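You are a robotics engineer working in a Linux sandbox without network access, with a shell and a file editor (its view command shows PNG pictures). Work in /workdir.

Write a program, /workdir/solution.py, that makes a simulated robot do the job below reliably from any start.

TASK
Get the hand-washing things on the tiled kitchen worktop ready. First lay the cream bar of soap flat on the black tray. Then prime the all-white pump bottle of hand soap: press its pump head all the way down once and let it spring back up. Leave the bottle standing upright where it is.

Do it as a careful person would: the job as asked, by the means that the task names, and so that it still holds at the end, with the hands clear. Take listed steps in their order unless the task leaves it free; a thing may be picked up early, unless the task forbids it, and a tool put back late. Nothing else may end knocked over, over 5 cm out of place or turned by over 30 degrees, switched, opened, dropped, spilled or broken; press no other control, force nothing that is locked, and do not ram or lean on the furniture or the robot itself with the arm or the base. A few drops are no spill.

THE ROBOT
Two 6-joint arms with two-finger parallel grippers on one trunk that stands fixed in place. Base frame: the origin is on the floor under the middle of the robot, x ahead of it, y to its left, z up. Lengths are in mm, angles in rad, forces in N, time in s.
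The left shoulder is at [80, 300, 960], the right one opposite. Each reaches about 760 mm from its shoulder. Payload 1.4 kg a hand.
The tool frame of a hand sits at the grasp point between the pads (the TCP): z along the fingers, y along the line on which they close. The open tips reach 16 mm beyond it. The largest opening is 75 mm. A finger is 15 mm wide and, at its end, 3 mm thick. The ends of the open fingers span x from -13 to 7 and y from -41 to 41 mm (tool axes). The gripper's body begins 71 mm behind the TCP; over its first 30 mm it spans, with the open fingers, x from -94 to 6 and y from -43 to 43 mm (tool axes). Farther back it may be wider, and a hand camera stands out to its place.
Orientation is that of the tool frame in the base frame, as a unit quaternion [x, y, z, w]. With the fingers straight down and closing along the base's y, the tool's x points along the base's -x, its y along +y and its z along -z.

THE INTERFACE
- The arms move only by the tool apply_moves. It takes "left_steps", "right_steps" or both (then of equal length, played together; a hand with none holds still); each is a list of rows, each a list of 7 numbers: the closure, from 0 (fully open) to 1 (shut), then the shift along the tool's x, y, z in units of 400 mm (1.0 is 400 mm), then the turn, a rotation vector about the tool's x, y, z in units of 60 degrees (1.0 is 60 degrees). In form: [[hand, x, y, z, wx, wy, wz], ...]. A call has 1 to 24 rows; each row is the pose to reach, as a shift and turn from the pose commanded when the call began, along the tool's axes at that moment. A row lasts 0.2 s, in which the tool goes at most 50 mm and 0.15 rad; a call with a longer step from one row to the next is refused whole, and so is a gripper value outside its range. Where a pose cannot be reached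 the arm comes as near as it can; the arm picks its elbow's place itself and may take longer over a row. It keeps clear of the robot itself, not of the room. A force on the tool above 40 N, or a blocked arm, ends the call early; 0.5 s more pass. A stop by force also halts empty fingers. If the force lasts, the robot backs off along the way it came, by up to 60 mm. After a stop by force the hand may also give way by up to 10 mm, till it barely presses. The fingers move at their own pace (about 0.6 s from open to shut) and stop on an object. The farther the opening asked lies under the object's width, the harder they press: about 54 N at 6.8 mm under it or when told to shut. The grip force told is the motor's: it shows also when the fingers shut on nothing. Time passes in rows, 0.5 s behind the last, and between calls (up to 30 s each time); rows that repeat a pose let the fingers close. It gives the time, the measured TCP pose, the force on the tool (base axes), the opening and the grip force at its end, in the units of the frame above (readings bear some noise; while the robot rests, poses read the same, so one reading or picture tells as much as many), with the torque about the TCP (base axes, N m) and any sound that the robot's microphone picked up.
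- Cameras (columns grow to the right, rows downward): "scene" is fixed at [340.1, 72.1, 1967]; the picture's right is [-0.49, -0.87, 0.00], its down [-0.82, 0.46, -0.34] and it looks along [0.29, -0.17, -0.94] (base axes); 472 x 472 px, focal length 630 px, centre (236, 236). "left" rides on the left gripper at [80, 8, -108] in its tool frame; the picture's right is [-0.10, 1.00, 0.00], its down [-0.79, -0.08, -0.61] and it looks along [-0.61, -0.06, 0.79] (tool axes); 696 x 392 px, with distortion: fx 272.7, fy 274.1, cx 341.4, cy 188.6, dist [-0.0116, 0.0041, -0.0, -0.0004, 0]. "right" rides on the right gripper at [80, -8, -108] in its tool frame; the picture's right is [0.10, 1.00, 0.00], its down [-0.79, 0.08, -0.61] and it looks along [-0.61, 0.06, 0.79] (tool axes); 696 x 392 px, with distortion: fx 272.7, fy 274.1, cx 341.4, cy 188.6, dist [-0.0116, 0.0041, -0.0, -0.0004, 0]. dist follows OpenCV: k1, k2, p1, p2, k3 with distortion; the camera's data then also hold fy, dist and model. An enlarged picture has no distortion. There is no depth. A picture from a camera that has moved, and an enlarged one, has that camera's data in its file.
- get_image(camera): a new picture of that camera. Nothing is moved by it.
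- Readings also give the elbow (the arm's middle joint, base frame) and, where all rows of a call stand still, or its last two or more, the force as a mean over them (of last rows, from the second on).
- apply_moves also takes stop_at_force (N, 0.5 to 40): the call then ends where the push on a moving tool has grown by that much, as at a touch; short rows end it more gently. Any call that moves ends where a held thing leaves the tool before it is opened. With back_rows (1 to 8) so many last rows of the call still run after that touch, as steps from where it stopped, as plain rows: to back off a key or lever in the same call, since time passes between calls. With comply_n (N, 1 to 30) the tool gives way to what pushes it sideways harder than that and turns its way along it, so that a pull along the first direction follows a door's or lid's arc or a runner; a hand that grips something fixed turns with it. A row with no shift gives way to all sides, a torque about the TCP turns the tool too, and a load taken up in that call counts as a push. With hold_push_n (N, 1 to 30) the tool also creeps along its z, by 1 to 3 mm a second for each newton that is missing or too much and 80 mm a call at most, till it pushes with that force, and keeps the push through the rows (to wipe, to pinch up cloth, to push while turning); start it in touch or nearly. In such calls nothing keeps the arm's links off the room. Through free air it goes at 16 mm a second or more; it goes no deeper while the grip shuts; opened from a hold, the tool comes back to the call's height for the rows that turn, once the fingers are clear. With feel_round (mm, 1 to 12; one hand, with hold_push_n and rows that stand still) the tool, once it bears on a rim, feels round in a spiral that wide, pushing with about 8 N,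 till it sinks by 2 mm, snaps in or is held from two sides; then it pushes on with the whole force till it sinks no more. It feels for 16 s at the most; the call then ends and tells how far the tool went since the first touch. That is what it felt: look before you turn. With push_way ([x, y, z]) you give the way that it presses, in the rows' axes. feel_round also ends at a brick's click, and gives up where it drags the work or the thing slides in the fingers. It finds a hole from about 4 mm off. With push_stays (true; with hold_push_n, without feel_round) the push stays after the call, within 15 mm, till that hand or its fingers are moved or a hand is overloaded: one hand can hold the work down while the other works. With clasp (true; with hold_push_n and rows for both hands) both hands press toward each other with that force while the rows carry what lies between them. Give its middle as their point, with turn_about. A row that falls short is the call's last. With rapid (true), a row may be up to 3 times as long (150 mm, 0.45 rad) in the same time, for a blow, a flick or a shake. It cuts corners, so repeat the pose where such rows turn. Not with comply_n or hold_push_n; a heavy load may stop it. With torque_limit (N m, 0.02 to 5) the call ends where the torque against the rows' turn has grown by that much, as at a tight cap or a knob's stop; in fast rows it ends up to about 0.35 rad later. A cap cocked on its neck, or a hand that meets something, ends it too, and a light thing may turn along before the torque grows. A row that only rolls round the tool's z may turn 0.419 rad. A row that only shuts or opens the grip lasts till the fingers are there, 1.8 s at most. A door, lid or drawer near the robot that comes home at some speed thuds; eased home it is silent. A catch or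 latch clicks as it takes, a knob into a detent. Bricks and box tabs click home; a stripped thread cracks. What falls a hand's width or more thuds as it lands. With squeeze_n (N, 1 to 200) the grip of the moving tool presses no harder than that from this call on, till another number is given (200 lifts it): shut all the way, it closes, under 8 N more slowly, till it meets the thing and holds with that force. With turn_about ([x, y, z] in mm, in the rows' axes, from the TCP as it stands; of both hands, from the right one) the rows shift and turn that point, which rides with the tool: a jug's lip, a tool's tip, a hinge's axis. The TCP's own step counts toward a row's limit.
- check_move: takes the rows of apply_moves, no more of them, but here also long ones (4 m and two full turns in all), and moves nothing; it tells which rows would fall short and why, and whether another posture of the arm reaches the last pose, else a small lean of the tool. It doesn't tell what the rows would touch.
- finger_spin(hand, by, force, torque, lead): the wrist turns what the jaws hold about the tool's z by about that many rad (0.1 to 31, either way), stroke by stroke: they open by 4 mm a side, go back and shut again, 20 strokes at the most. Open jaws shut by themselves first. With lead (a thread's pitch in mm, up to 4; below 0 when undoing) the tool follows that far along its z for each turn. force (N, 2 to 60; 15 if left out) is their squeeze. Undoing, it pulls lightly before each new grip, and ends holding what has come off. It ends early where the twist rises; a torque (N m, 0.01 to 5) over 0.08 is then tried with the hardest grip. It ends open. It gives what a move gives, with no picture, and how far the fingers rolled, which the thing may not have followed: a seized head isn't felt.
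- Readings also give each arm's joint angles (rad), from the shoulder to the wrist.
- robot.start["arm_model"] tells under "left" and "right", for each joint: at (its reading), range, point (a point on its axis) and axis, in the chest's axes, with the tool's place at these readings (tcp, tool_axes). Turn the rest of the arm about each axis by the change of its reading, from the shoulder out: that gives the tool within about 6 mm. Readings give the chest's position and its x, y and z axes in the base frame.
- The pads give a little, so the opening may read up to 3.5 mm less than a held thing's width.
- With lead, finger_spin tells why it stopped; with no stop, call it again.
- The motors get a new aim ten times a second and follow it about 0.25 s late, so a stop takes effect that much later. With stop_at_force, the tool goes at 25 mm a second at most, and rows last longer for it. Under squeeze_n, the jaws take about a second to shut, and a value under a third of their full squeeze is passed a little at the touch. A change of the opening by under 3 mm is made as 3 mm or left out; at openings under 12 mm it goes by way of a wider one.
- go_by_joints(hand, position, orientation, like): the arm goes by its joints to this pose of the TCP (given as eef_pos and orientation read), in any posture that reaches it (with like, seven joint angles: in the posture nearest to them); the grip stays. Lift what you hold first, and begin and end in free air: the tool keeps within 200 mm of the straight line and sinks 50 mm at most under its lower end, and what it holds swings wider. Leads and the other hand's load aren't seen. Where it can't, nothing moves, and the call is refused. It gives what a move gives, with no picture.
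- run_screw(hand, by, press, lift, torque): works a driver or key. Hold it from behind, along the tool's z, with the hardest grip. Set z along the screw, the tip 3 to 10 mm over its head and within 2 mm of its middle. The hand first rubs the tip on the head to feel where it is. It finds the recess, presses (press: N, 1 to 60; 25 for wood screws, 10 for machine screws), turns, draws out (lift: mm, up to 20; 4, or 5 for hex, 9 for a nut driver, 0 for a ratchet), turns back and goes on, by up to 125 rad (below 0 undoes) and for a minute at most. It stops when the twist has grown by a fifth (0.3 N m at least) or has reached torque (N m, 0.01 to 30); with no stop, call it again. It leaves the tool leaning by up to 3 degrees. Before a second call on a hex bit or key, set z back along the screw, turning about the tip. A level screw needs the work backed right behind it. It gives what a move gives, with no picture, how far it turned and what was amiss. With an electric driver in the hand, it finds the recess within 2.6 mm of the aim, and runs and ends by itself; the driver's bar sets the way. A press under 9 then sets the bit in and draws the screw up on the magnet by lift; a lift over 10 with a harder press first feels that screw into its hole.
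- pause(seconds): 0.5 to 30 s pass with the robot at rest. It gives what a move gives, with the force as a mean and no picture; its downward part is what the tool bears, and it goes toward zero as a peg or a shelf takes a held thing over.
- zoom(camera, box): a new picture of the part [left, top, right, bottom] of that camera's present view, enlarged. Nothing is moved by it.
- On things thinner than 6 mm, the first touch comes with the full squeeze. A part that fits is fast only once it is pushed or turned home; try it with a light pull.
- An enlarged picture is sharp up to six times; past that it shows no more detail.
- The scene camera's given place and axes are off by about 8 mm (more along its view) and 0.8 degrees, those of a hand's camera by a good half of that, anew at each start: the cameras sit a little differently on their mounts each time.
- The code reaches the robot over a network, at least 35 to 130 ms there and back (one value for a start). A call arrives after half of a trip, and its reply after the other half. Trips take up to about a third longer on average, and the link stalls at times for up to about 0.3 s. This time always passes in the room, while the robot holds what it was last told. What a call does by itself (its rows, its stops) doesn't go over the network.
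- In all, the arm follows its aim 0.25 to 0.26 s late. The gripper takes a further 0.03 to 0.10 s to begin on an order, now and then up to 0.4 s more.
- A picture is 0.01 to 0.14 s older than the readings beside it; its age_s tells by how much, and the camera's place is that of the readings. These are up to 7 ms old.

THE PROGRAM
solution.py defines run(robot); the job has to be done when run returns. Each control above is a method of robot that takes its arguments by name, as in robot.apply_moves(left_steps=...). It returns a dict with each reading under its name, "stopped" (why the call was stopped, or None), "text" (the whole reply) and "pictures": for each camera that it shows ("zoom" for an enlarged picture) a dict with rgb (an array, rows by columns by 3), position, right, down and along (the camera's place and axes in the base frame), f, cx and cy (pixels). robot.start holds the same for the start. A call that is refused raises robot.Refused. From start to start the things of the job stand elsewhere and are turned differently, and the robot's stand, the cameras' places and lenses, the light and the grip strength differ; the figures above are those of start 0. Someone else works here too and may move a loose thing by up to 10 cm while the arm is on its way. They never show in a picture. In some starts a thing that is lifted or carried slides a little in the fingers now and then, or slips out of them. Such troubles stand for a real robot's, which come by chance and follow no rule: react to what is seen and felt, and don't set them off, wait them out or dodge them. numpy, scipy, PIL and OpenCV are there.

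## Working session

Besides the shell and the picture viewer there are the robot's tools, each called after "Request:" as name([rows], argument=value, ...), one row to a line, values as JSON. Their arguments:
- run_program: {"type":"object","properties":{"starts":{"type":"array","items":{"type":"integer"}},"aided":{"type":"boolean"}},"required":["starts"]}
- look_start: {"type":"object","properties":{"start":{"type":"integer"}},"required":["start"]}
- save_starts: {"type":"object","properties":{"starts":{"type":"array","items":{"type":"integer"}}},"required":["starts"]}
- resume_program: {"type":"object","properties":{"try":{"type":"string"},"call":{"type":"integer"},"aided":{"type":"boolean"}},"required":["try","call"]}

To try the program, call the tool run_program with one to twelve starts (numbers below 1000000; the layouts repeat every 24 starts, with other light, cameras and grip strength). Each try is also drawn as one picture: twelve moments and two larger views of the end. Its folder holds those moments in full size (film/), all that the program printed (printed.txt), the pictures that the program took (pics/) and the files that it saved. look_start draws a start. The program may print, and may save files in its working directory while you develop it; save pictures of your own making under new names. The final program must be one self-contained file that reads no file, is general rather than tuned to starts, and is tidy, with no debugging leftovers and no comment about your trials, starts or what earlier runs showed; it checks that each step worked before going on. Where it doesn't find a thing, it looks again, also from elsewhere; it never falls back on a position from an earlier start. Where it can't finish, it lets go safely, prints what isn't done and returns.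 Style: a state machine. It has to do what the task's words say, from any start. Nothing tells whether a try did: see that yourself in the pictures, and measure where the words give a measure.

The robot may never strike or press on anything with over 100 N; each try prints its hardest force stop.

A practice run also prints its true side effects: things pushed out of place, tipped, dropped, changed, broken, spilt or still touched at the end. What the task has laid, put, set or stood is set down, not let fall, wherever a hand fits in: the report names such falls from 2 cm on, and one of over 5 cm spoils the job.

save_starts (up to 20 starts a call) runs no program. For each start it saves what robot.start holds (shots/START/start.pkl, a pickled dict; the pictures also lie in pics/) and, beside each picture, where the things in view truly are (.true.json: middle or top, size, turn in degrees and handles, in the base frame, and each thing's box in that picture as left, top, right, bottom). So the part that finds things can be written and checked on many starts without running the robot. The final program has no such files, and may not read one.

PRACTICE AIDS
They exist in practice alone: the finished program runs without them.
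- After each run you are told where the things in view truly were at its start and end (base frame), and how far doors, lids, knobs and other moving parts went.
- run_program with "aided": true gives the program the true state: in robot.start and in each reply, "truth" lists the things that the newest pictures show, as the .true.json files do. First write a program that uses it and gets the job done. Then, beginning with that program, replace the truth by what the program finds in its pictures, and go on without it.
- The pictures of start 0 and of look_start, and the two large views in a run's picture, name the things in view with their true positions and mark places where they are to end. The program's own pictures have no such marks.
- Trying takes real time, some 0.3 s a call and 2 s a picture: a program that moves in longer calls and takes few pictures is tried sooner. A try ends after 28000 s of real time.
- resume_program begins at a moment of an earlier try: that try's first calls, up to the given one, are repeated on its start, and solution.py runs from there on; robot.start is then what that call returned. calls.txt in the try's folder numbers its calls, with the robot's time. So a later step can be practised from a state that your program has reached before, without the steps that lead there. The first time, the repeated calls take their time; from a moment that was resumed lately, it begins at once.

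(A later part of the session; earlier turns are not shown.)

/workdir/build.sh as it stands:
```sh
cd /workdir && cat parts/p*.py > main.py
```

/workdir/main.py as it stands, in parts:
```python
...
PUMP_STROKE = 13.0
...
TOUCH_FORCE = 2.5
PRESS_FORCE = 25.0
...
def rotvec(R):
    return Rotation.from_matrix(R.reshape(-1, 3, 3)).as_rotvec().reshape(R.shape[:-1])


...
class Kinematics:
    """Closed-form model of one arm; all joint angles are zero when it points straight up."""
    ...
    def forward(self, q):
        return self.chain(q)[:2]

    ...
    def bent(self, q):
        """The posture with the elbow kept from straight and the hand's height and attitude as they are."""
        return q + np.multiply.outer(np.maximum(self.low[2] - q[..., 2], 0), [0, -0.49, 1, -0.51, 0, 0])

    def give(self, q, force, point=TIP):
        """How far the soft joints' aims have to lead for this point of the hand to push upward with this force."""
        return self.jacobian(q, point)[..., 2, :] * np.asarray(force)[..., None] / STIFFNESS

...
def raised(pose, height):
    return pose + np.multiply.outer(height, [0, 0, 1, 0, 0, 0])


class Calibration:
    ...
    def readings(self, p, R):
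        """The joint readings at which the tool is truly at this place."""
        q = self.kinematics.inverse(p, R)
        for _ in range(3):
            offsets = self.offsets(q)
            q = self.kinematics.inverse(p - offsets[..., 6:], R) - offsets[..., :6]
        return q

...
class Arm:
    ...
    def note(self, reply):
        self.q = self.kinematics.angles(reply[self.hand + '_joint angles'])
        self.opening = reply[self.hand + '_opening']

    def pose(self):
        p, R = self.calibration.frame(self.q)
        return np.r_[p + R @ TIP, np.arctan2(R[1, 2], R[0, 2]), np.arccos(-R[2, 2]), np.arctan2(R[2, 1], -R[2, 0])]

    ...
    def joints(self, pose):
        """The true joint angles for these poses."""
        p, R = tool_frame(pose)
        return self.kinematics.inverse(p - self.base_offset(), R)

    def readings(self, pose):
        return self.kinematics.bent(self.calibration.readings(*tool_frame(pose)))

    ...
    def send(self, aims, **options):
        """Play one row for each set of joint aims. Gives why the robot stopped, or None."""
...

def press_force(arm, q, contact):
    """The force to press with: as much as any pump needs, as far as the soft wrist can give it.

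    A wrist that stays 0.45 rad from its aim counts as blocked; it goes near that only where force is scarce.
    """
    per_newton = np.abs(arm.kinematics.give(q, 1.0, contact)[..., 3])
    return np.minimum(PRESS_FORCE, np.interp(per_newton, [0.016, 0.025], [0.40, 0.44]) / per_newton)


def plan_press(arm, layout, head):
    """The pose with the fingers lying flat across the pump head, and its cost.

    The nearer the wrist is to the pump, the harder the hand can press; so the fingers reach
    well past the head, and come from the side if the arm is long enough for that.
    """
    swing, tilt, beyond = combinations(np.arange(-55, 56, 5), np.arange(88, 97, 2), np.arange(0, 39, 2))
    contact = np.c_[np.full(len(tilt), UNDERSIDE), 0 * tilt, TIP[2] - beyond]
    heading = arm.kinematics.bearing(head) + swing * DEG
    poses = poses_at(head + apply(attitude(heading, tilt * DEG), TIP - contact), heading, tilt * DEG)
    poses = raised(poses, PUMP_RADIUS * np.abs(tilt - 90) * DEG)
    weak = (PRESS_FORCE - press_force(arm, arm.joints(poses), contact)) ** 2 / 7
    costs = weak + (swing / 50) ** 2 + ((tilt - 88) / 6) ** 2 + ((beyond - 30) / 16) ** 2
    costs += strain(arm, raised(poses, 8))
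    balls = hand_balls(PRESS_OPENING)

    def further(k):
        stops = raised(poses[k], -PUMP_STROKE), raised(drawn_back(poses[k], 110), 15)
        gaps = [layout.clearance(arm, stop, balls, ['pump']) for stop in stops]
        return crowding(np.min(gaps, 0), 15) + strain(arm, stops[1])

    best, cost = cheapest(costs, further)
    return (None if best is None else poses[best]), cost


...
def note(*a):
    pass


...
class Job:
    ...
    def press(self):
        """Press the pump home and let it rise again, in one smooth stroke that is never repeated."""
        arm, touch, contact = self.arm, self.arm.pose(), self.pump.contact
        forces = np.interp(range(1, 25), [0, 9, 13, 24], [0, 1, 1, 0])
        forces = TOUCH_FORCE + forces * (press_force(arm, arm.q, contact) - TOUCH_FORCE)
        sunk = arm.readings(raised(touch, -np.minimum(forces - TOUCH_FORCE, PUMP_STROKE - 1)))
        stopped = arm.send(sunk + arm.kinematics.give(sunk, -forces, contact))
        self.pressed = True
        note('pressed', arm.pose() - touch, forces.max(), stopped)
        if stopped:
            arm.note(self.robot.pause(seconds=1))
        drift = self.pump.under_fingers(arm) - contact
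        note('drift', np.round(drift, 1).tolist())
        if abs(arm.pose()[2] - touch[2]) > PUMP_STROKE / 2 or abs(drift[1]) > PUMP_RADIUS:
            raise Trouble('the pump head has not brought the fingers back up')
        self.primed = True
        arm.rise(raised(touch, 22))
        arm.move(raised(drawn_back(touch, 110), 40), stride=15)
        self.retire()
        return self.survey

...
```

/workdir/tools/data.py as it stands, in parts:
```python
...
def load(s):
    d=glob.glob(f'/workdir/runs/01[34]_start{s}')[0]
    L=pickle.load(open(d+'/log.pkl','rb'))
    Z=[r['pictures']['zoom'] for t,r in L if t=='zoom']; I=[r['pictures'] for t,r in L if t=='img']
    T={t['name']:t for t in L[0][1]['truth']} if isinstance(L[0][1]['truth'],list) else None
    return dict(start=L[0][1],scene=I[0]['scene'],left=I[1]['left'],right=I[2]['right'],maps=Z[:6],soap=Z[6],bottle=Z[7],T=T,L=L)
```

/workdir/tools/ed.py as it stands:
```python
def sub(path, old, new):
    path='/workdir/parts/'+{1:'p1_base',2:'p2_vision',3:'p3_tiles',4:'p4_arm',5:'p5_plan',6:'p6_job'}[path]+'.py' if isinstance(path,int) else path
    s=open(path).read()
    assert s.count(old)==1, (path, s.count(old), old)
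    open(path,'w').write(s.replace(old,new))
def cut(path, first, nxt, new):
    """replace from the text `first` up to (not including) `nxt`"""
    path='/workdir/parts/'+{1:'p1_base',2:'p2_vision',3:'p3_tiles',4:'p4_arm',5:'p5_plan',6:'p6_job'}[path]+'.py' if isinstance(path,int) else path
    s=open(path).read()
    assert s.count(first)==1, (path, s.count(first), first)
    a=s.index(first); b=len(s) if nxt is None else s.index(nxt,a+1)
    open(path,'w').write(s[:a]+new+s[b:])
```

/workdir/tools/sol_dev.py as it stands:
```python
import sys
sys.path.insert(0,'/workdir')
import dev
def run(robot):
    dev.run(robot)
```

Request:
run_program(starts=[2,14,17,20,22,23], aided=true)

```text
start 2: the program ran to its end; ended at 117 s after 89 calls; force stops 0; side effects: none; picture: runs/064_start2/film.png
truly, at the start (base frame, mm): bar of soap middle [627.0, 86.0, 892.0], turned -134.0 degrees; tea tray top [636.0, -260.0, 886.0], turned -77.0 degrees; hand soap pump middle [646.0, -301.0, 1051.0], slid to -0.0 (shut 0.0, open 13.0); left burner knob middle [507.0, -430.0, 780.0], turned to -0.0 degrees (shut 0.0, open 150.0); lacquer tray middle [636.0, -260.0, 890.0], turned -77.0 degrees; rear burner knob middle [507.0, -430.0, 700.0], turned to 0.0 degrees (shut 0.0, open 150.0); hand soap bottle middle [647.0, -309.0, 957.0], turned -167.0 degrees; chopstick drawer middle [702.0, -61.0, 767.0], slid to 0.0 (shut 0.0, open 400.0); right sink cupboard door middle [523.0, 448.0, 505.0], turned to 0.0 degrees (shut 0.0, open 100.0); fish grill drawer middle [602.0, -655.0, 704.0], slid to 0.0 (shut 0.0, open 320.0)
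truly, at the end (base frame, mm): bar of soap middle [627.0, 86.0, 892.0], turned -134.0 degrees; tea tray top [636.0, -260.0, 886.0], turned -77.0 degrees; hand soap pump middle [647.0, -300.0, 1051.0], slid to -0.0 (shut 0.0, open 13.0); hand soap bottle middle [649.0, -308.0, 957.0], turned -168.0 degrees; lacquer tray middle [636.0, -260.0, 890.0], turned -77.0 degrees; chopstick drawer middle [702.0, -61.0, 767.0], slid to 0.0 (shut 0.0, open 400.0)
truly, parts that move: hand soap pump slides from 0 (shut) to 13 (open) mm: -0 at the start, -0 to 1.7 on the way, -0 at the end; left burner knob turns from 0 (shut) to 150 (open) degrees: -0 at the start, -0 to -0 on the way, -0 at the end; rear burner knob turns from 0 (shut) to 150 (open) degrees: 0 at the start, 0 to 0 on the way, 0 at the end; chopstick drawer slides from 0 (shut) to 400 (open) mm: 0 at the start, 0 to 0 on the way, 0 at the end; right sink cupboard door turns from 0 (shut) to 100 (open) degrees: 0 at the start, 0 to 0 on the way, 0 at the end; fish grill drawer slides from 0 (shut) to 320 (open) mm: 0 at the start, 0 to 0 on the way, 0 at the end

start 14: the program ran to its end; ended at 108 s after 82 calls; force stops 0; side effects: none; picture: runs/064_start14/film.png
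truly, at the start (base frame, mm): bar of soap middle [765.0, 109.0, 892.0], turned -111.0 degrees; tea tray top [699.0, -100.0, 885.0], turned -10.0 degrees; hand soap pump middle [740.0, -107.0, 1050.0], slid to -0.0 (shut 0.0, open 13.0); left burner knob middle [507.0, -430.0, 780.0], turned to 0.0 degrees (shut 0.0, open 150.0); rear burner knob middle [507.0, -430.0, 700.0], turned to -0.0 degrees (shut 0.0, open 150.0); lacquer tray middle [699.0, -100.0, 889.0], turned -10.0 degrees; chopstick drawer middle [702.0, -61.0, 767.0], slid to 0.0 (shut 0.0, open 400.0); hand soap bottle middle [748.0, -108.0, 957.0], turned -100.0 degrees; right sink cupboard door middle [523.0, 448.0, 505.0], turned to 0.0 degrees (shut 0.0, open 100.0); fish grill drawer middle [602.0, -655.0, 704.0], slid to 0.0 (shut 0.0, open 320.0)
truly, at the end (base frame, mm): bar of soap middle [765.0, 109.0, 892.0], turned -111.0 degrees; tea tray top [699.0, -100.0, 885.0], turned -10.0 degrees; hand soap pump middle [738.0, -107.0, 1050.0], slid to -0.0 (shut 0.0, open 13.0); hand soap bottle middle [747.0, -108.0, 957.0], turned -99.0 degrees; lacquer tray middle [699.0, -100.0, 889.0], turned -10.0 degrees; chopstick drawer middle [702.0, -61.0, 767.0], slid to 0.0 (shut 0.0, open 400.0); kettle plug middle [1161.0, -50.0, 985.0], turned -90.0 degrees; kettle cord middle [1195.0, -86.0, 1067.0]
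truly, parts that move: hand soap pump slides from 0 (shut) to 13 (open) mm: -0 at the start, -0 to 6.8 on the way, -0 at the end; left burner knob turns from 0 (shut) to 150 (open) degrees: 0 at the start, 0 to 0 on the way, 0 at the end; rear burner knob turns from 0 (shut) to 150 (open) degrees: -0 at the start, -0 to -0 on the way, -0 at the end; chopstick drawer slides from 0 (shut) to 400 (open) mm: 0 at the start, 0 to 0 on the way, 0 at the end; right sink cupboard door turns from 0 (shut) to 100 (open) degrees: 0 at the start, 0 to 0 on the way, 0 at the end; fish grill drawer slides from 0 (shut) to 320 (open) mm: 0 at the start, 0 to 0 on the way, 0 at the end

start 17: the program ran to its end; ended at 115 s after 84 calls; force stops 0; side effects: none; picture: runs/064_start17/film.png
truly, at the start (base frame, mm): bar of soap middle [576.0, 88.0, 892.0], turned 91.0 degrees; tea tray top [783.0, -122.0, 885.0], turned -117.0 degrees; hand soap pump middle [764.0, -159.0, 1050.0], slid to -0.0 (shut 0.0, open 13.0); left burner knob middle [507.0, -480.0, 780.0], turned to -0.0 degrees (shut 0.0, open 150.0); rear burner knob middle [507.0, -480.0, 700.0], turned to -0.0 degrees (shut 0.0, open 150.0); chopstick drawer middle [702.0, -111.0, 767.0], slid to 0.0 (shut 0.0, open 400.0); hand soap bottle middle [760.0, -166.0, 957.0], turned 153.0 degrees; right sink cupboard door middle [523.0, 398.0, 505.0], turned to 0.0 degrees (shut 0.0, open 100.0); lacquer tray middle [783.0, -122.0, 889.0], turned -117.0 degrees
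truly, at the end (base frame, mm): bar of soap middle [635.0, 15.0, 892.0], turned 94.0 degrees; tea tray top [783.0, -122.0, 885.0], turned -117.0 degrees; hand soap pump middle [766.0, -158.0, 1050.0], slid to -0.0 (shut 0.0, open 13.0); hand soap bottle middle [762.0, -165.0, 957.0], turned 152.0 degrees; lacquer tray middle [783.0, -122.0, 889.0], turned -117.0 degrees; chopstick drawer middle [702.0, -111.0, 767.0], slid to 0.0 (shut 0.0, open 400.0); kettle plug middle [1161.0, -100.0, 985.0], turned -90.0 degrees; kettle cord middle [1195.0, -136.0, 1067.0]
truly, parts that move: hand soap pump slides from 0 (shut) to 13 (open) mm: -0 at the start, -0 to 1.6 on the way, -0 at the end; left burner knob turns from 0 (shut) to 150 (open) degrees: -0 at the start, -0 to -0 on the way, -0 at the end; rear burner knob turns from 0 (shut) to 150 (open) degrees: -0 at the start, -0 to -0 on the way, -0 at the end; chopstick drawer slides from 0 (shut) to 400 (open) mm: 0 at the start, 0 to 0 on the way, 0 at the end; right sink cupboard door turns from 0 (shut) to 100 (open) degrees: 0 at the start, 0 to 0 on the way, 0 at the end

start 20: the program ran to its end; ended at 112 s after 75 calls; force stops 0; side effects: none; picture: runs/064_start20/film.png
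truly, at the start (base frame, mm): bar of soap middle [691.0, 161.0, 892.0], turned 72.0 degrees; tea tray top [709.0, -28.0, 885.0], turned 12.0 degrees; hand soap pump middle [750.0, -19.0, 1050.0], slid to -0.0 (shut 0.0, open 13.0); left burner knob middle [507.0, -430.0, 780.0], turned to 0.0 degrees (shut 0.0, open 150.0); rear burner knob middle [507.0, -430.0, 700.0], turned to 0.0 degrees (shut 0.0, open 150.0); chopstick drawer middle [702.0, -61.0, 767.0], slid to 0.0 (shut 0.0, open 400.0); lacquer tray middle [709.0, -28.0, 889.0], turned 12.0 degrees; right sink cupboard door middle [523.0, 448.0, 505.0], turned to 0.0 degrees (shut 0.0, open 100.0)
truly, at the end (base frame, mm): bar of soap middle [691.0, 161.0, 892.0], turned 72.0 degrees; tea tray top [709.0, -28.0, 885.0], turned 12.0 degrees; hand soap pump middle [750.0, -19.0, 1050.0], slid to -0.0 (shut 0.0, open 13.0); hand soap bottle middle [758.0, -17.0, 957.0], turned -77.0 degrees; lacquer tray middle [709.0, -28.0, 889.0], turned 12.0 degrees; chopstick drawer middle [702.0, -61.0, 767.0], slid to 0.0 (shut 0.0, open 400.0); kettle plug middle [1161.0, -50.0, 985.0], turned -90.0 degrees; kettle cord middle [1195.0, -86.0, 1067.0]
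truly, parts that move: hand soap pump slides from 0 (shut) to 13 (open) mm: -0 at the start, -0 to 2.6 on the way, -0 at the end; left burner knob turns from 0 (shut) to 150 (open) degrees: 0 at the start, 0 to 0 on the way, 0 at the end; rear burner knob turns from 0 (shut) to 150 (open) degrees: 0 at the start, 0 to 0 on the way, 0 at the end; chopstick drawer slides from 0 (shut) to 400 (open) mm: 0 at the start, 0 to 0 on the way, 0 at the end; right sink cupboard door turns from 0 (shut) to 100 (open) degrees: 0 at the start, 0 to 0 on the way, 0 at the end; fish grill drawer slides from 0 (shut) to 320 (open) mm: 0 at the start, 0 to 0 on the way, 0 at the end

start 22: the program ran to its end; ended at 113 s after 82 calls; force stops 0; side effects: none; picture: runs/064_start22/film.png
truly, at the start (base frame, mm): bar of soap middle [688.0, 101.0, 892.0], turned -12.0 degrees; tea tray top [794.0, -136.0, 885.0], turned -77.0 degrees; hand soap pump middle [804.0, -177.0, 1050.0], slid to -0.0 (shut 0.0, open 13.0); left burner knob middle [507.0, -480.0, 780.0], turned to 0.0 degrees (shut 0.0, open 150.0); rear burner knob middle [507.0, -480.0, 700.0], turned to 0.0 degrees (shut 0.0, open 150.0); chopstick drawer middle [702.0, -111.0, 767.0], slid to 0.0 (shut 0.0, open 400.0); right sink cupboard door middle [523.0, 398.0, 505.0], turned to 0.0 degrees (shut 0.0, open 100.0); lacquer tray middle [794.0, -136.0, 889.0], turned -77.0 degrees; hand soap bottle middle [806.0, -185.0, 957.0], turned -166.0 degrees
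truly, at the end (base frame, mm): bar of soap middle [688.0, 101.0, 892.0], turned -12.0 degrees; tea tray top [794.0, -136.0, 885.0], turned -77.0 degrees; hand soap pump middle [803.0, -177.0, 1050.0], slid to -0.0 (shut 0.0, open 13.0); hand soap bottle middle [805.0, -185.0, 957.0], turned -166.0 degrees; lacquer tray middle [794.0, -136.0, 889.0], turned -77.0 degrees; chopstick drawer middle [702.0, -111.0, 767.0], slid to 0.0 (shut 0.0, open 400.0); kettle plug middle [1161.0, -100.0, 985.0], turned -90.0 degrees
truly, parts that move: hand soap pump slides from 0 (shut) to 13 (open) mm: -0 at the start, -0 to 2.2 on the way, -0 at the end; left burner knob turns from 0 (shut) to 150 (open) degrees: 0 at the start, 0 to 0 on the way, 0 at the end; rear burner knob turns from 0 (shut) to 150 (open) degrees: 0 at the start, 0 to 0 on the way, 0 at the end; chopstick drawer slides from 0 (shut) to 400 (open) mm: 0 at the start, 0 to 0 on the way, 0 at the end; right sink cupboard door turns from 0 (shut) to 100 (open) degrees: 0 at the start, 0 to 0 on the way, 0 at the end

start 23: the program ran to its end; ended at 116 s after 96 calls; force stops 0; side effects: none; picture: runs/064_start23/film.png
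truly, at the start (base frame, mm): bar of soap middle [635.0, 108.0, 892.0], turned -119.0 degrees; tea tray top [670.0, -145.0, 886.0], turned 8.0 degrees; hand soap pump middle [712.0, -139.0, 1051.0], slid to -0.0 (shut 0.0, open 13.0); left burner knob middle [507.0, -430.0, 780.0], turned to 0.0 degrees (shut 0.0, open 150.0); rear burner knob middle [507.0, -430.0, 700.0], turned to -0.0 degrees (shut 0.0, open 150.0); lacquer tray middle [670.0, -145.0, 890.0], turned 8.0 degrees; hand soap bottle middle [720.0, -138.0, 957.0], turned -82.0 degrees; chopstick drawer middle [702.0, -61.0, 767.0], slid to 0.0 (shut 0.0, open 400.0); right sink cupboard door middle [523.0, 448.0, 505.0], turned to 0.0 degrees (shut 0.0, open 100.0); fish grill drawer middle [602.0, -655.0, 704.0], slid to 0.0 (shut 0.0, open 320.0)
truly, at the end (base frame, mm): bar of soap middle [569.0, 63.0, 892.0], turned -112.0 degrees; tea tray top [670.0, -145.0, 886.0], turned 8.0 degrees; hand soap pump middle [712.0, -139.0, 1051.0], slid to -0.0 (shut 0.0, open 13.0); hand soap bottle middle [719.0, -138.0, 957.0], turned -81.0 degrees; lacquer tray middle [670.0, -145.0, 890.0], turned 8.0 degrees; chopstick drawer middle [702.0, -61.0, 767.0], slid to 0.0 (shut 0.0, open 400.0); kettle plug middle [1161.0, -50.0, 985.0], turned -90.0 degrees
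truly, parts that move: hand soap pump slides from 0 (shut) to 13 (open) mm: -0 at the start, -0 to 2.5 on the way, -0 at the end; left burner knob turns from 0 (shut) to 150 (open) degrees: 0 at the start, 0 to 0 on the way, 0 at the end; rear burner knob turns from 0 (shut) to 150 (open) degrees: -0 at the start, -0 to -0 on the way, -0 at the end; chopstick drawer slides from 0 (shut) to 400 (open) mm: 0 at the start, 0 to 0 on the way, 0 at the end; right sink cupboard door turns from 0 (shut) to 100 (open) degrees: 0 at the start, 0 to 0 on the way, 0 at the end; fish grill drawer slides from 0 (shut) to 320 (open) mm: 0 at the start, 0 to 0 on the way, 0 at the end
```

```bash
cd /workdir && for f in runs/064_*/trace.txt; do echo $f; grep "^M " $f | cut -c1-210; done
```

```text
runs/064_start14/trace.txt
M 0.4 0.6 g 0.0196 swing 41 F 20.4 28.0 rad 0.55 t 5.40  [-3.1 -0.9 -1.  -0.3 -0.7 -0.4] [ 748. -109.  957. -100.    0.]
M 0.42 0.64 g 0.0193 swing 41 F 21.8 30.0 rad 0.58 t 5.40  [-2.3 -2.6  0.9 -0.1 -0.3 -0.3] [ 748. -108.  957. -100.    0.]
M 0.44 0.68 g 0.0193 swing 40 F 22.8 32.0 rad 0.62 t 3.30 row 14  [-0.2  4.6 -1.6  0.7  3.   3.1] [ 747. -108.  957. -100.    0.]
runs/064_start17/trace.txt
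M 0.4 0.6 g 0.0219 swing 20 F 18.3 27.4 rad 0.60 t 5.40  [ 0.6  1.1  1.3 -0.1  0.7  0.4] [ 761. -166.  957.  152.    0.]
M 0.42 0.64 g 0.0224 swing 19 F 18.8 28.6 rad 0.64 t 5.60  [ 0.6 -0.6  1.   0.1  0.5  0.3] [ 761. -166.  957.  152.    0.]
M 0.44 0.68 g 0.0223 swing 19 F 19.7 30.5 rad 0.68 t 3.40 row 14  [-3.3  2.8  1.1  0.7  3.2  1.1] [ 762. -165.  957.  152.    0.]
runs/064_start2/trace.txt
M 0.4 0.6 g 0.0156 swing 55 F 25.0 28.0 rad 0.44 t 5.40  [ 1.6 -1.4 -0.5 -0.3  0.6  0.8] [ 648. -309.  958. -167.    1.]
M 0.42 0.64 g 0.0159 swing 54 F 25.0 30.0 rad 0.48 t 3.40 row 14  [-0.2 -0.2 -0.5  0.1  1.9  2.8] [ 648. -309.  957. -167.    0.]
M 0.44 0.68 g 0.0158 swing 55 F 25.0 32.0 rad 0.51 t 3.30 row 14  [ 0.2 -2.2  0.9 -0.4  2.6  3. ] [ 649. -308.  957. -168.    0.]
runs/064_start20/trace.txt
M 0.4 0.6 g 0.0245 swing -1 F 16.3 24.5 rad 0.60 t 5.40  [-0.8 -0.  -0.9 -0.   0.7  0.4] [758. -18. 957. -78.   0.]
M 0.42 0.64 g 0.0247 swing -1 F 17.0 25.9 rad 0.64 t 5.40  [-2.1 -0.8 -0.1  0.  -0.5  0. ] [757. -18. 957. -78.   1.]
M 0.44 0.68 g 0.0247 swing -2 F 17.8 27.6 rad 0.68 t 5.40  [-2.7  0.1 -0.4  0.3 -0.2  0.3] [756. -18. 957. -77.   1.]
runs/064_start22/trace.txt
M 0.4 0.6 g 0.0244 swing 3 F 16.4 24.6 rad 0.60 t 5.40  [-0.7 -0.9  0.9 -0.1  0.1  0. ] [ 806. -185.  957. -166.    0.]
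M 0.42 0.64 g 0.0246 swing 3 F 17.0 26.0 rad 0.64 t 5.40  [-0.6  0.2 -1.1  0.1  0.3 -0.1] [ 806. -185.  957. -166.    0.]
M 0.44 0.68 g 0.0244 swing 4 F 18.0 27.9 rad 0.68 t 3.30 row 14  [-2.3  1.9  5.  -0.   3.4  0. ] [ 804. -185.  957. -166.    1.]
runs/064_start23/trace.txt
M 0.4 0.6 g 0.0186 swing 44 F 21.5 28.0 rad 0.52 t 3.30 row 14  [-0.1  0.4  3.4  0.2  2.2  2.1] [ 720. -138.  957.  -82.    0.]
M 0.42 0.64 g 0.0185 swing 44 F 22.7 30.0 rad 0.56 t 3.30 row 14  [2.1 1.8 3.  0.2 2.6 3. ] [ 720. -138.  957.  -82.    0.]
M 0.44 0.68 g 0.0186 swing 43 F 23.7 32.0 rad 0.59 t 3.30 row 14  [0.1 0.6 7.2 1.2 2.9 3.5] [ 719. -138.  957.  -81.    0.]
```

```bash
cd /workdir/tools && cat > blk.py <<'EOF'
import sys,glob,pickle
sys.path.insert(0,'/workdir')
from main import *
np.set_printoptions(precision=2,suppress=True,linewidth=200)
for d in sorted(sum([glob.glob(f'/workdir/runs/{n}_*') for n in sys.argv[1:]],[])):
    L=pickle.load(open(d+'/log.pkl','rb')); start=L[0][1]
    for e in L:
        if e[0]!='send': continue
        _,h,q0,a0,aims,q1,r=e; K=Kinematics(start,h)
        if len(aims)<17 or np.abs(aims-q0).max()<0.3 or np.abs(q1-q0).max()>0.15: continue
        p0,R0=K.forward(q0); p0=p0-[0,0,13]; p,R=K.forward(K.bent(aims))
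        dp=np.linalg.norm(p-p0,axis=1); dr=np.linalg.norm(rotvec(R0.T@R),axis=1); dq=np.abs(aims-q0)
        k=dr.argmax()
        print(d[14:].ljust(14),(r or ' '*11+'ok     ')[11:18],'k',k+1,'dp %3.0f %3.0f'%(dp[k-1],dp[k]),'dr',dr[[k-1,k]],'dq',dq[k-1],dq[k])
EOF
python3 blk.py 064 062 060
```

```text
060_start2409  ok      k 9 dp 192 212 dr [0.63 0.7 ] dq [0.   0.17 0.14 0.32 0.02 0.  ] [0.   0.18 0.15 0.36 0.03 0.  ]
060_start2417  ok      k 9 dp 236 260 dr [0.64 0.71] dq [0.   0.15 0.14 0.34 0.   0.  ] [0.   0.17 0.15 0.38 0.   0.  ]
060_start2418  ok      k 9 dp 172 190 dr [0.62 0.68] dq [0.   0.15 0.14 0.32 0.01 0.01] [0.   0.17 0.15 0.36 0.01 0.01]
060_start2419  ok      k 9 dp 174 192 dr [0.6  0.67] dq [0.   0.17 0.14 0.29 0.01 0.  ] [0.   0.18 0.15 0.33 0.01 0.  ]
060_start2420  ok      k 9 dp 244 269 dr [0.64 0.71] dq [0.   0.15 0.14 0.35 0.   0.01] [0.   0.16 0.15 0.39 0.   0.01]
060_start2421  ok      k 9 dp 165 182 dr [0.62 0.68] dq [0.   0.15 0.14 0.32 0.   0.01] [0.   0.17 0.15 0.36 0.   0.01]
060_start2422  ok      k 9 dp 244 269 dr [0.64 0.71] dq [0.   0.15 0.15 0.35 0.   0.01] [0.   0.16 0.16 0.39 0.   0.01]
060_start2423  ok      k 9 dp 215 237 dr [0.65 0.72] dq [0.   0.17 0.15 0.33 0.   0.  ] [0.   0.19 0.16 0.37 0.   0.  ]
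060_start2481  ok      k 9 dp 192 212 dr [0.63 0.7 ] dq [0.   0.17 0.14 0.32 0.02 0.  ] [0.   0.18 0.15 0.36 0.02 0.  ]
062_start2     row 12  k 10 dp 219 303 dr [0.74 1.06] dq [0.   0.2  0.16 0.38 0.04 0.  ] [0.   0.28 0.22 0.56 0.06 0.01]
062_start2     row 11  k 10 dp 222 307 dr [0.74 1.06] dq [0.   0.2  0.16 0.38 0.05 0.  ] [0.   0.28 0.22 0.56 0.06 0.  ]
062_start2     row 12  k 10 dp 222 306 dr [0.74 1.06] dq [0.   0.2  0.16 0.38 0.04 0.  ] [0.   0.28 0.22 0.56 0.06 0.  ]
062_start2     row 12  k 10 dp 224 286 dr [0.74 0.97] dq [0.   0.2  0.16 0.38 0.05 0.  ] [0.   0.26 0.21 0.51 0.06 0.01]
062_start2     row 12  k 10 dp 224 331 dr [0.75 1.15] dq [0.   0.2  0.16 0.38 0.05 0.  ] [0.   0.31 0.24 0.61 0.07 0.  ]
062_start2420  ok      k 10 dp 258 358 dr [0.68 0.98] dq [0.   0.16 0.16 0.37 0.   0.  ] [0.   0.22 0.2  0.55 0.   0.  ]
062_start2420  row 13  k 10 dp 255 355 dr [0.68 0.97] dq [0.   0.16 0.15 0.37 0.   0.  ] [0.   0.22 0.2  0.55 0.   0.  ]
062_start2420  row 12  k 10 dp 255 328 dr [0.68 0.89] dq [0.   0.16 0.15 0.37 0.   0.01] [0.   0.2  0.18 0.5  0.   0.01]
062_start2420  row 12  k 10 dp 256 382 dr [0.68 1.05] dq [0.   0.15 0.17 0.36 0.   0.  ] [0.   0.23 0.23 0.59 0.   0.01]
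062_start2422  ok      k 10 dp 258 359 dr [0.68 0.98] dq [0.   0.16 0.15 0.37 0.   0.  ] [0.   0.22 0.2  0.55 0.   0.  ]
062_start2422  row 13  k 10 dp 255 355 dr [0.68 0.97] dq [0.   0.16 0.15 0.37 0.   0.01] [0.   0.22 0.2  0.55 0.   0.01]
062_start2422  row 12  k 10 dp 257 358 dr [0.68 0.98] dq [0.   0.16 0.15 0.37 0.   0.  ] [0.   0.22 0.2  0.55 0.   0.01]
064_start14    ok      k 12 dp 239 319 dr [0.69 0.95] dq [0.   0.17 0.16 0.36 0.03 0.01] [0.   0.24 0.2  0.5  0.05 0.02]
064_start14    ok      k 12 dp 252 338 dr [0.73 1.01] dq [0.   0.18 0.16 0.37 0.03 0.01] [0.   0.25 0.21 0.53 0.05 0.01]
064_start14    row 14  k 12 dp 262 357 dr [0.76 1.08] dq [0.   0.19 0.17 0.4  0.04 0.01] [0.   0.27 0.22 0.57 0.05 0.01]
064_start17    ok      k 12 dp 245 355 dr [0.67 1.  ] dq [0.   0.16 0.15 0.35 0.   0.  ] [0.   0.24 0.2  0.55 0.   0.  ]
064_start17    ok      k 12 dp 253 372 dr [0.7  1.06] dq [0.   0.17 0.15 0.38 0.   0.  ] [0.   0.25 0.21 0.6  0.   0.  ]
064_start17    row 14  k 12 dp 265 392 dr [0.73 1.13] dq [0.   0.18 0.16 0.4  0.   0.  ] [0.   0.27 0.22 0.64 0.   0.  ]
064_start2     ok      k 12 dp 209 233 dr [0.69 0.77] dq [0.   0.19 0.16 0.35 0.04 0.  ] [0.   0.21 0.17 0.4  0.05 0.01]
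064_start2     row 14  k 12 dp 210 249 dr [0.7  0.84] dq [0.   0.19 0.16 0.36 0.04 0.  ] [0.   0.22 0.18 0.44 0.05 0.  ]
064_start2     row 14  k 12 dp 210 264 dr [0.7 0.9] dq [0.   0.19 0.16 0.35 0.04 0.  ] [0.   0.24 0.19 0.47 0.05 0.  ]
064_start20    ok      k 12 dp 246 358 dr [0.65 0.98] dq [0.   0.15 0.15 0.35 0.   0.  ] [0.   0.22 0.2  0.55 0.   0.01]
064_start20    ok      k 12 dp 256 376 dr [0.68 1.04] dq [0.   0.15 0.16 0.37 0.   0.  ] [0.   0.24 0.21 0.59 0.   0.01]
064_start20    ok      k 12 dp 268 398 dr [0.71 1.1 ] dq [0.   0.16 0.16 0.39 0.   0.  ] [0.   0.25 0.22 0.63 0.   0.01]
064_start22    ok      k 12 dp 247 360 dr [0.65 0.98] dq [0.   0.15 0.15 0.35 0.   0.01] [0.   0.22 0.2  0.55 0.   0.01]
064_start22    ok      k 12 dp 257 379 dr [0.68 1.04] dq [0.   0.16 0.15 0.37 0.   0.01] [0.   0.24 0.2  0.59 0.   0.01]
064_start22    row 14  k 12 dp 270 402 dr [0.72 1.11] dq [0.   0.17 0.15 0.4  0.   0.01] [0.   0.26 0.21 0.64 0.   0.02]
064_start23    row 14  k 12 dp 233 297 dr [0.69 0.9 ] dq [0.   0.18 0.16 0.36 0.   0.  ] [0.   0.23 0.19 0.48 0.   0.  ]
064_start23    row 14  k 12 dp 244 315 dr [0.73 0.96] dq [0.   0.19 0.17 0.37 0.   0.  ] [0.   0.25 0.21 0.51 0.01 0.  ]
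064_start23    row 14  k 12 dp 254 333 dr [0.76 1.03] dq [0.   0.2  0.17 0.39 0.01 0.  ] [0.   0.26 0.22 0.55 0.01 0.  ]
```

```bash
cd /workdir/tools && python3 - <<'EOF'
from ed import *
cut(5,'def press_force(arm, q, contact):','def plan_press','''def steady_force(arm, q, contact):
    """The force that the soft wrist can keep up on the pump; one that stays farther from its aim counts as blocked."""
    per_newton = np.abs(arm.kinematics.give(q, 1.0, contact)[..., 3])
    return np.minimum(PRESS_FORCE, np.interp(per_newton, [0.016, 0.025], [0.38, 0.42]) / per_newton)


''')
sub(5,'(PRESS_FORCE - press_force(arm, arm.joints(poses), contact)) ** 2 / 7','(PRESS_FORCE - steady_force(arm, arm.joints(poses), contact)) ** 2 / 7')
cut(6,'''        """Press the pump home and let it rise again''','''        self.pressed = True''','''        """Press the pump home and let it rise again, in one stroke that is never repeated.

        Where the wrist cannot keep up the full force, it gives that for a moment at the bottom.
        """
        arm, touch, contact = self.arm, self.arm.pose(), self.pump.contact
        steady = steady_force(arm, arm.q, contact)
        profile = {0: TOUCH_FORCE, 9: steady, 11: steady, 12: min(PRESS_FORCE, 1.5 * steady), 13: steady,
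                   24: TOUCH_FORCE}
        forces = np.interp(range(1, 25), list(profile), list(profile.values()))
        sunk = arm.readings(raised(touch, -np.minimum(forces - TOUCH_FORCE, PUMP_STROKE - 1)))
        stopped = arm.send(sunk + arm.kinematics.give(sunk, -forces, contact), rapid=True)
''')
sub(6,"note('pressed', arm.pose() - touch, forces.max(), stopped)","note('pressed', arm.pose() - touch, forces.max(), stopped, steady)")
EOF
cd /workdir && grep -n "press_force" parts/*.py tools/*.py; sh build.sh && cp tools/sol_dev.py solution.py && cat tools/summ.py | head -40
```

```text
tools/e1.py:109:cut(5,"def carry_route","def press_force","")
tools/e1.py:126:cut(5,"def plan_push","def press_force",'''def push_starts(arm, soap, opening):
tools/presstest.py:8:        out+=f' | {a.hand} cost {c:.1f} swing {(p[3]-a.kinematics.bearing(head))/DEG:.0f} tilt {p[4]/DEG:.0f} beyond {16-con[2]:.0f} F {press_force(a,q,con):.1f} bend {(q[2]-Kinematics.STRAIGHT)/DEG:.0f} q {q/DEG}'
"""one line per run: states, troubles, press"""
import sys,glob,re
for d in sorted(sum([glob.glob(f'/workdir/runs/{a}*') for a in sys.argv[1:]],[]),key=lambda d:(d.split('/')[-1][:3],int(d.split('start')[-1]))):
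    out=[]
    for l in open(d+'/trace.txt'):
        w=l.split()
        if l.startswith('>') and w[1] in('pick','push','drag','put','search','give_up','aim'): out.append(w[1]+(w[3][0].upper() if len(w)>3 else ''))
        elif 'TROUBLE' in l: out.append('!'+l.strip()[8:58]+'!')
        elif len(w)>1 and w[1]=='drag': out.append('%d'%round(float(l.split('[')[1].split()[2])))
        elif len(w)>1 and w[1]=='contact': out.append('c'+''.join(l.split('contact')[1].split(']')[0].split()[1:]))
        elif len(w)>1 and w[1]=='pressed': out.append('F'+l.split(']')[1][1:20].strip())
        elif len(w)>1 and w[1]=='drift': out.append('d'+''.join(w[3:]))
        elif 'Traceback' in l: out.append('CRASH')
    print(d.split('/')[-1].replace('start',''),' '.join(out)[:420])
```

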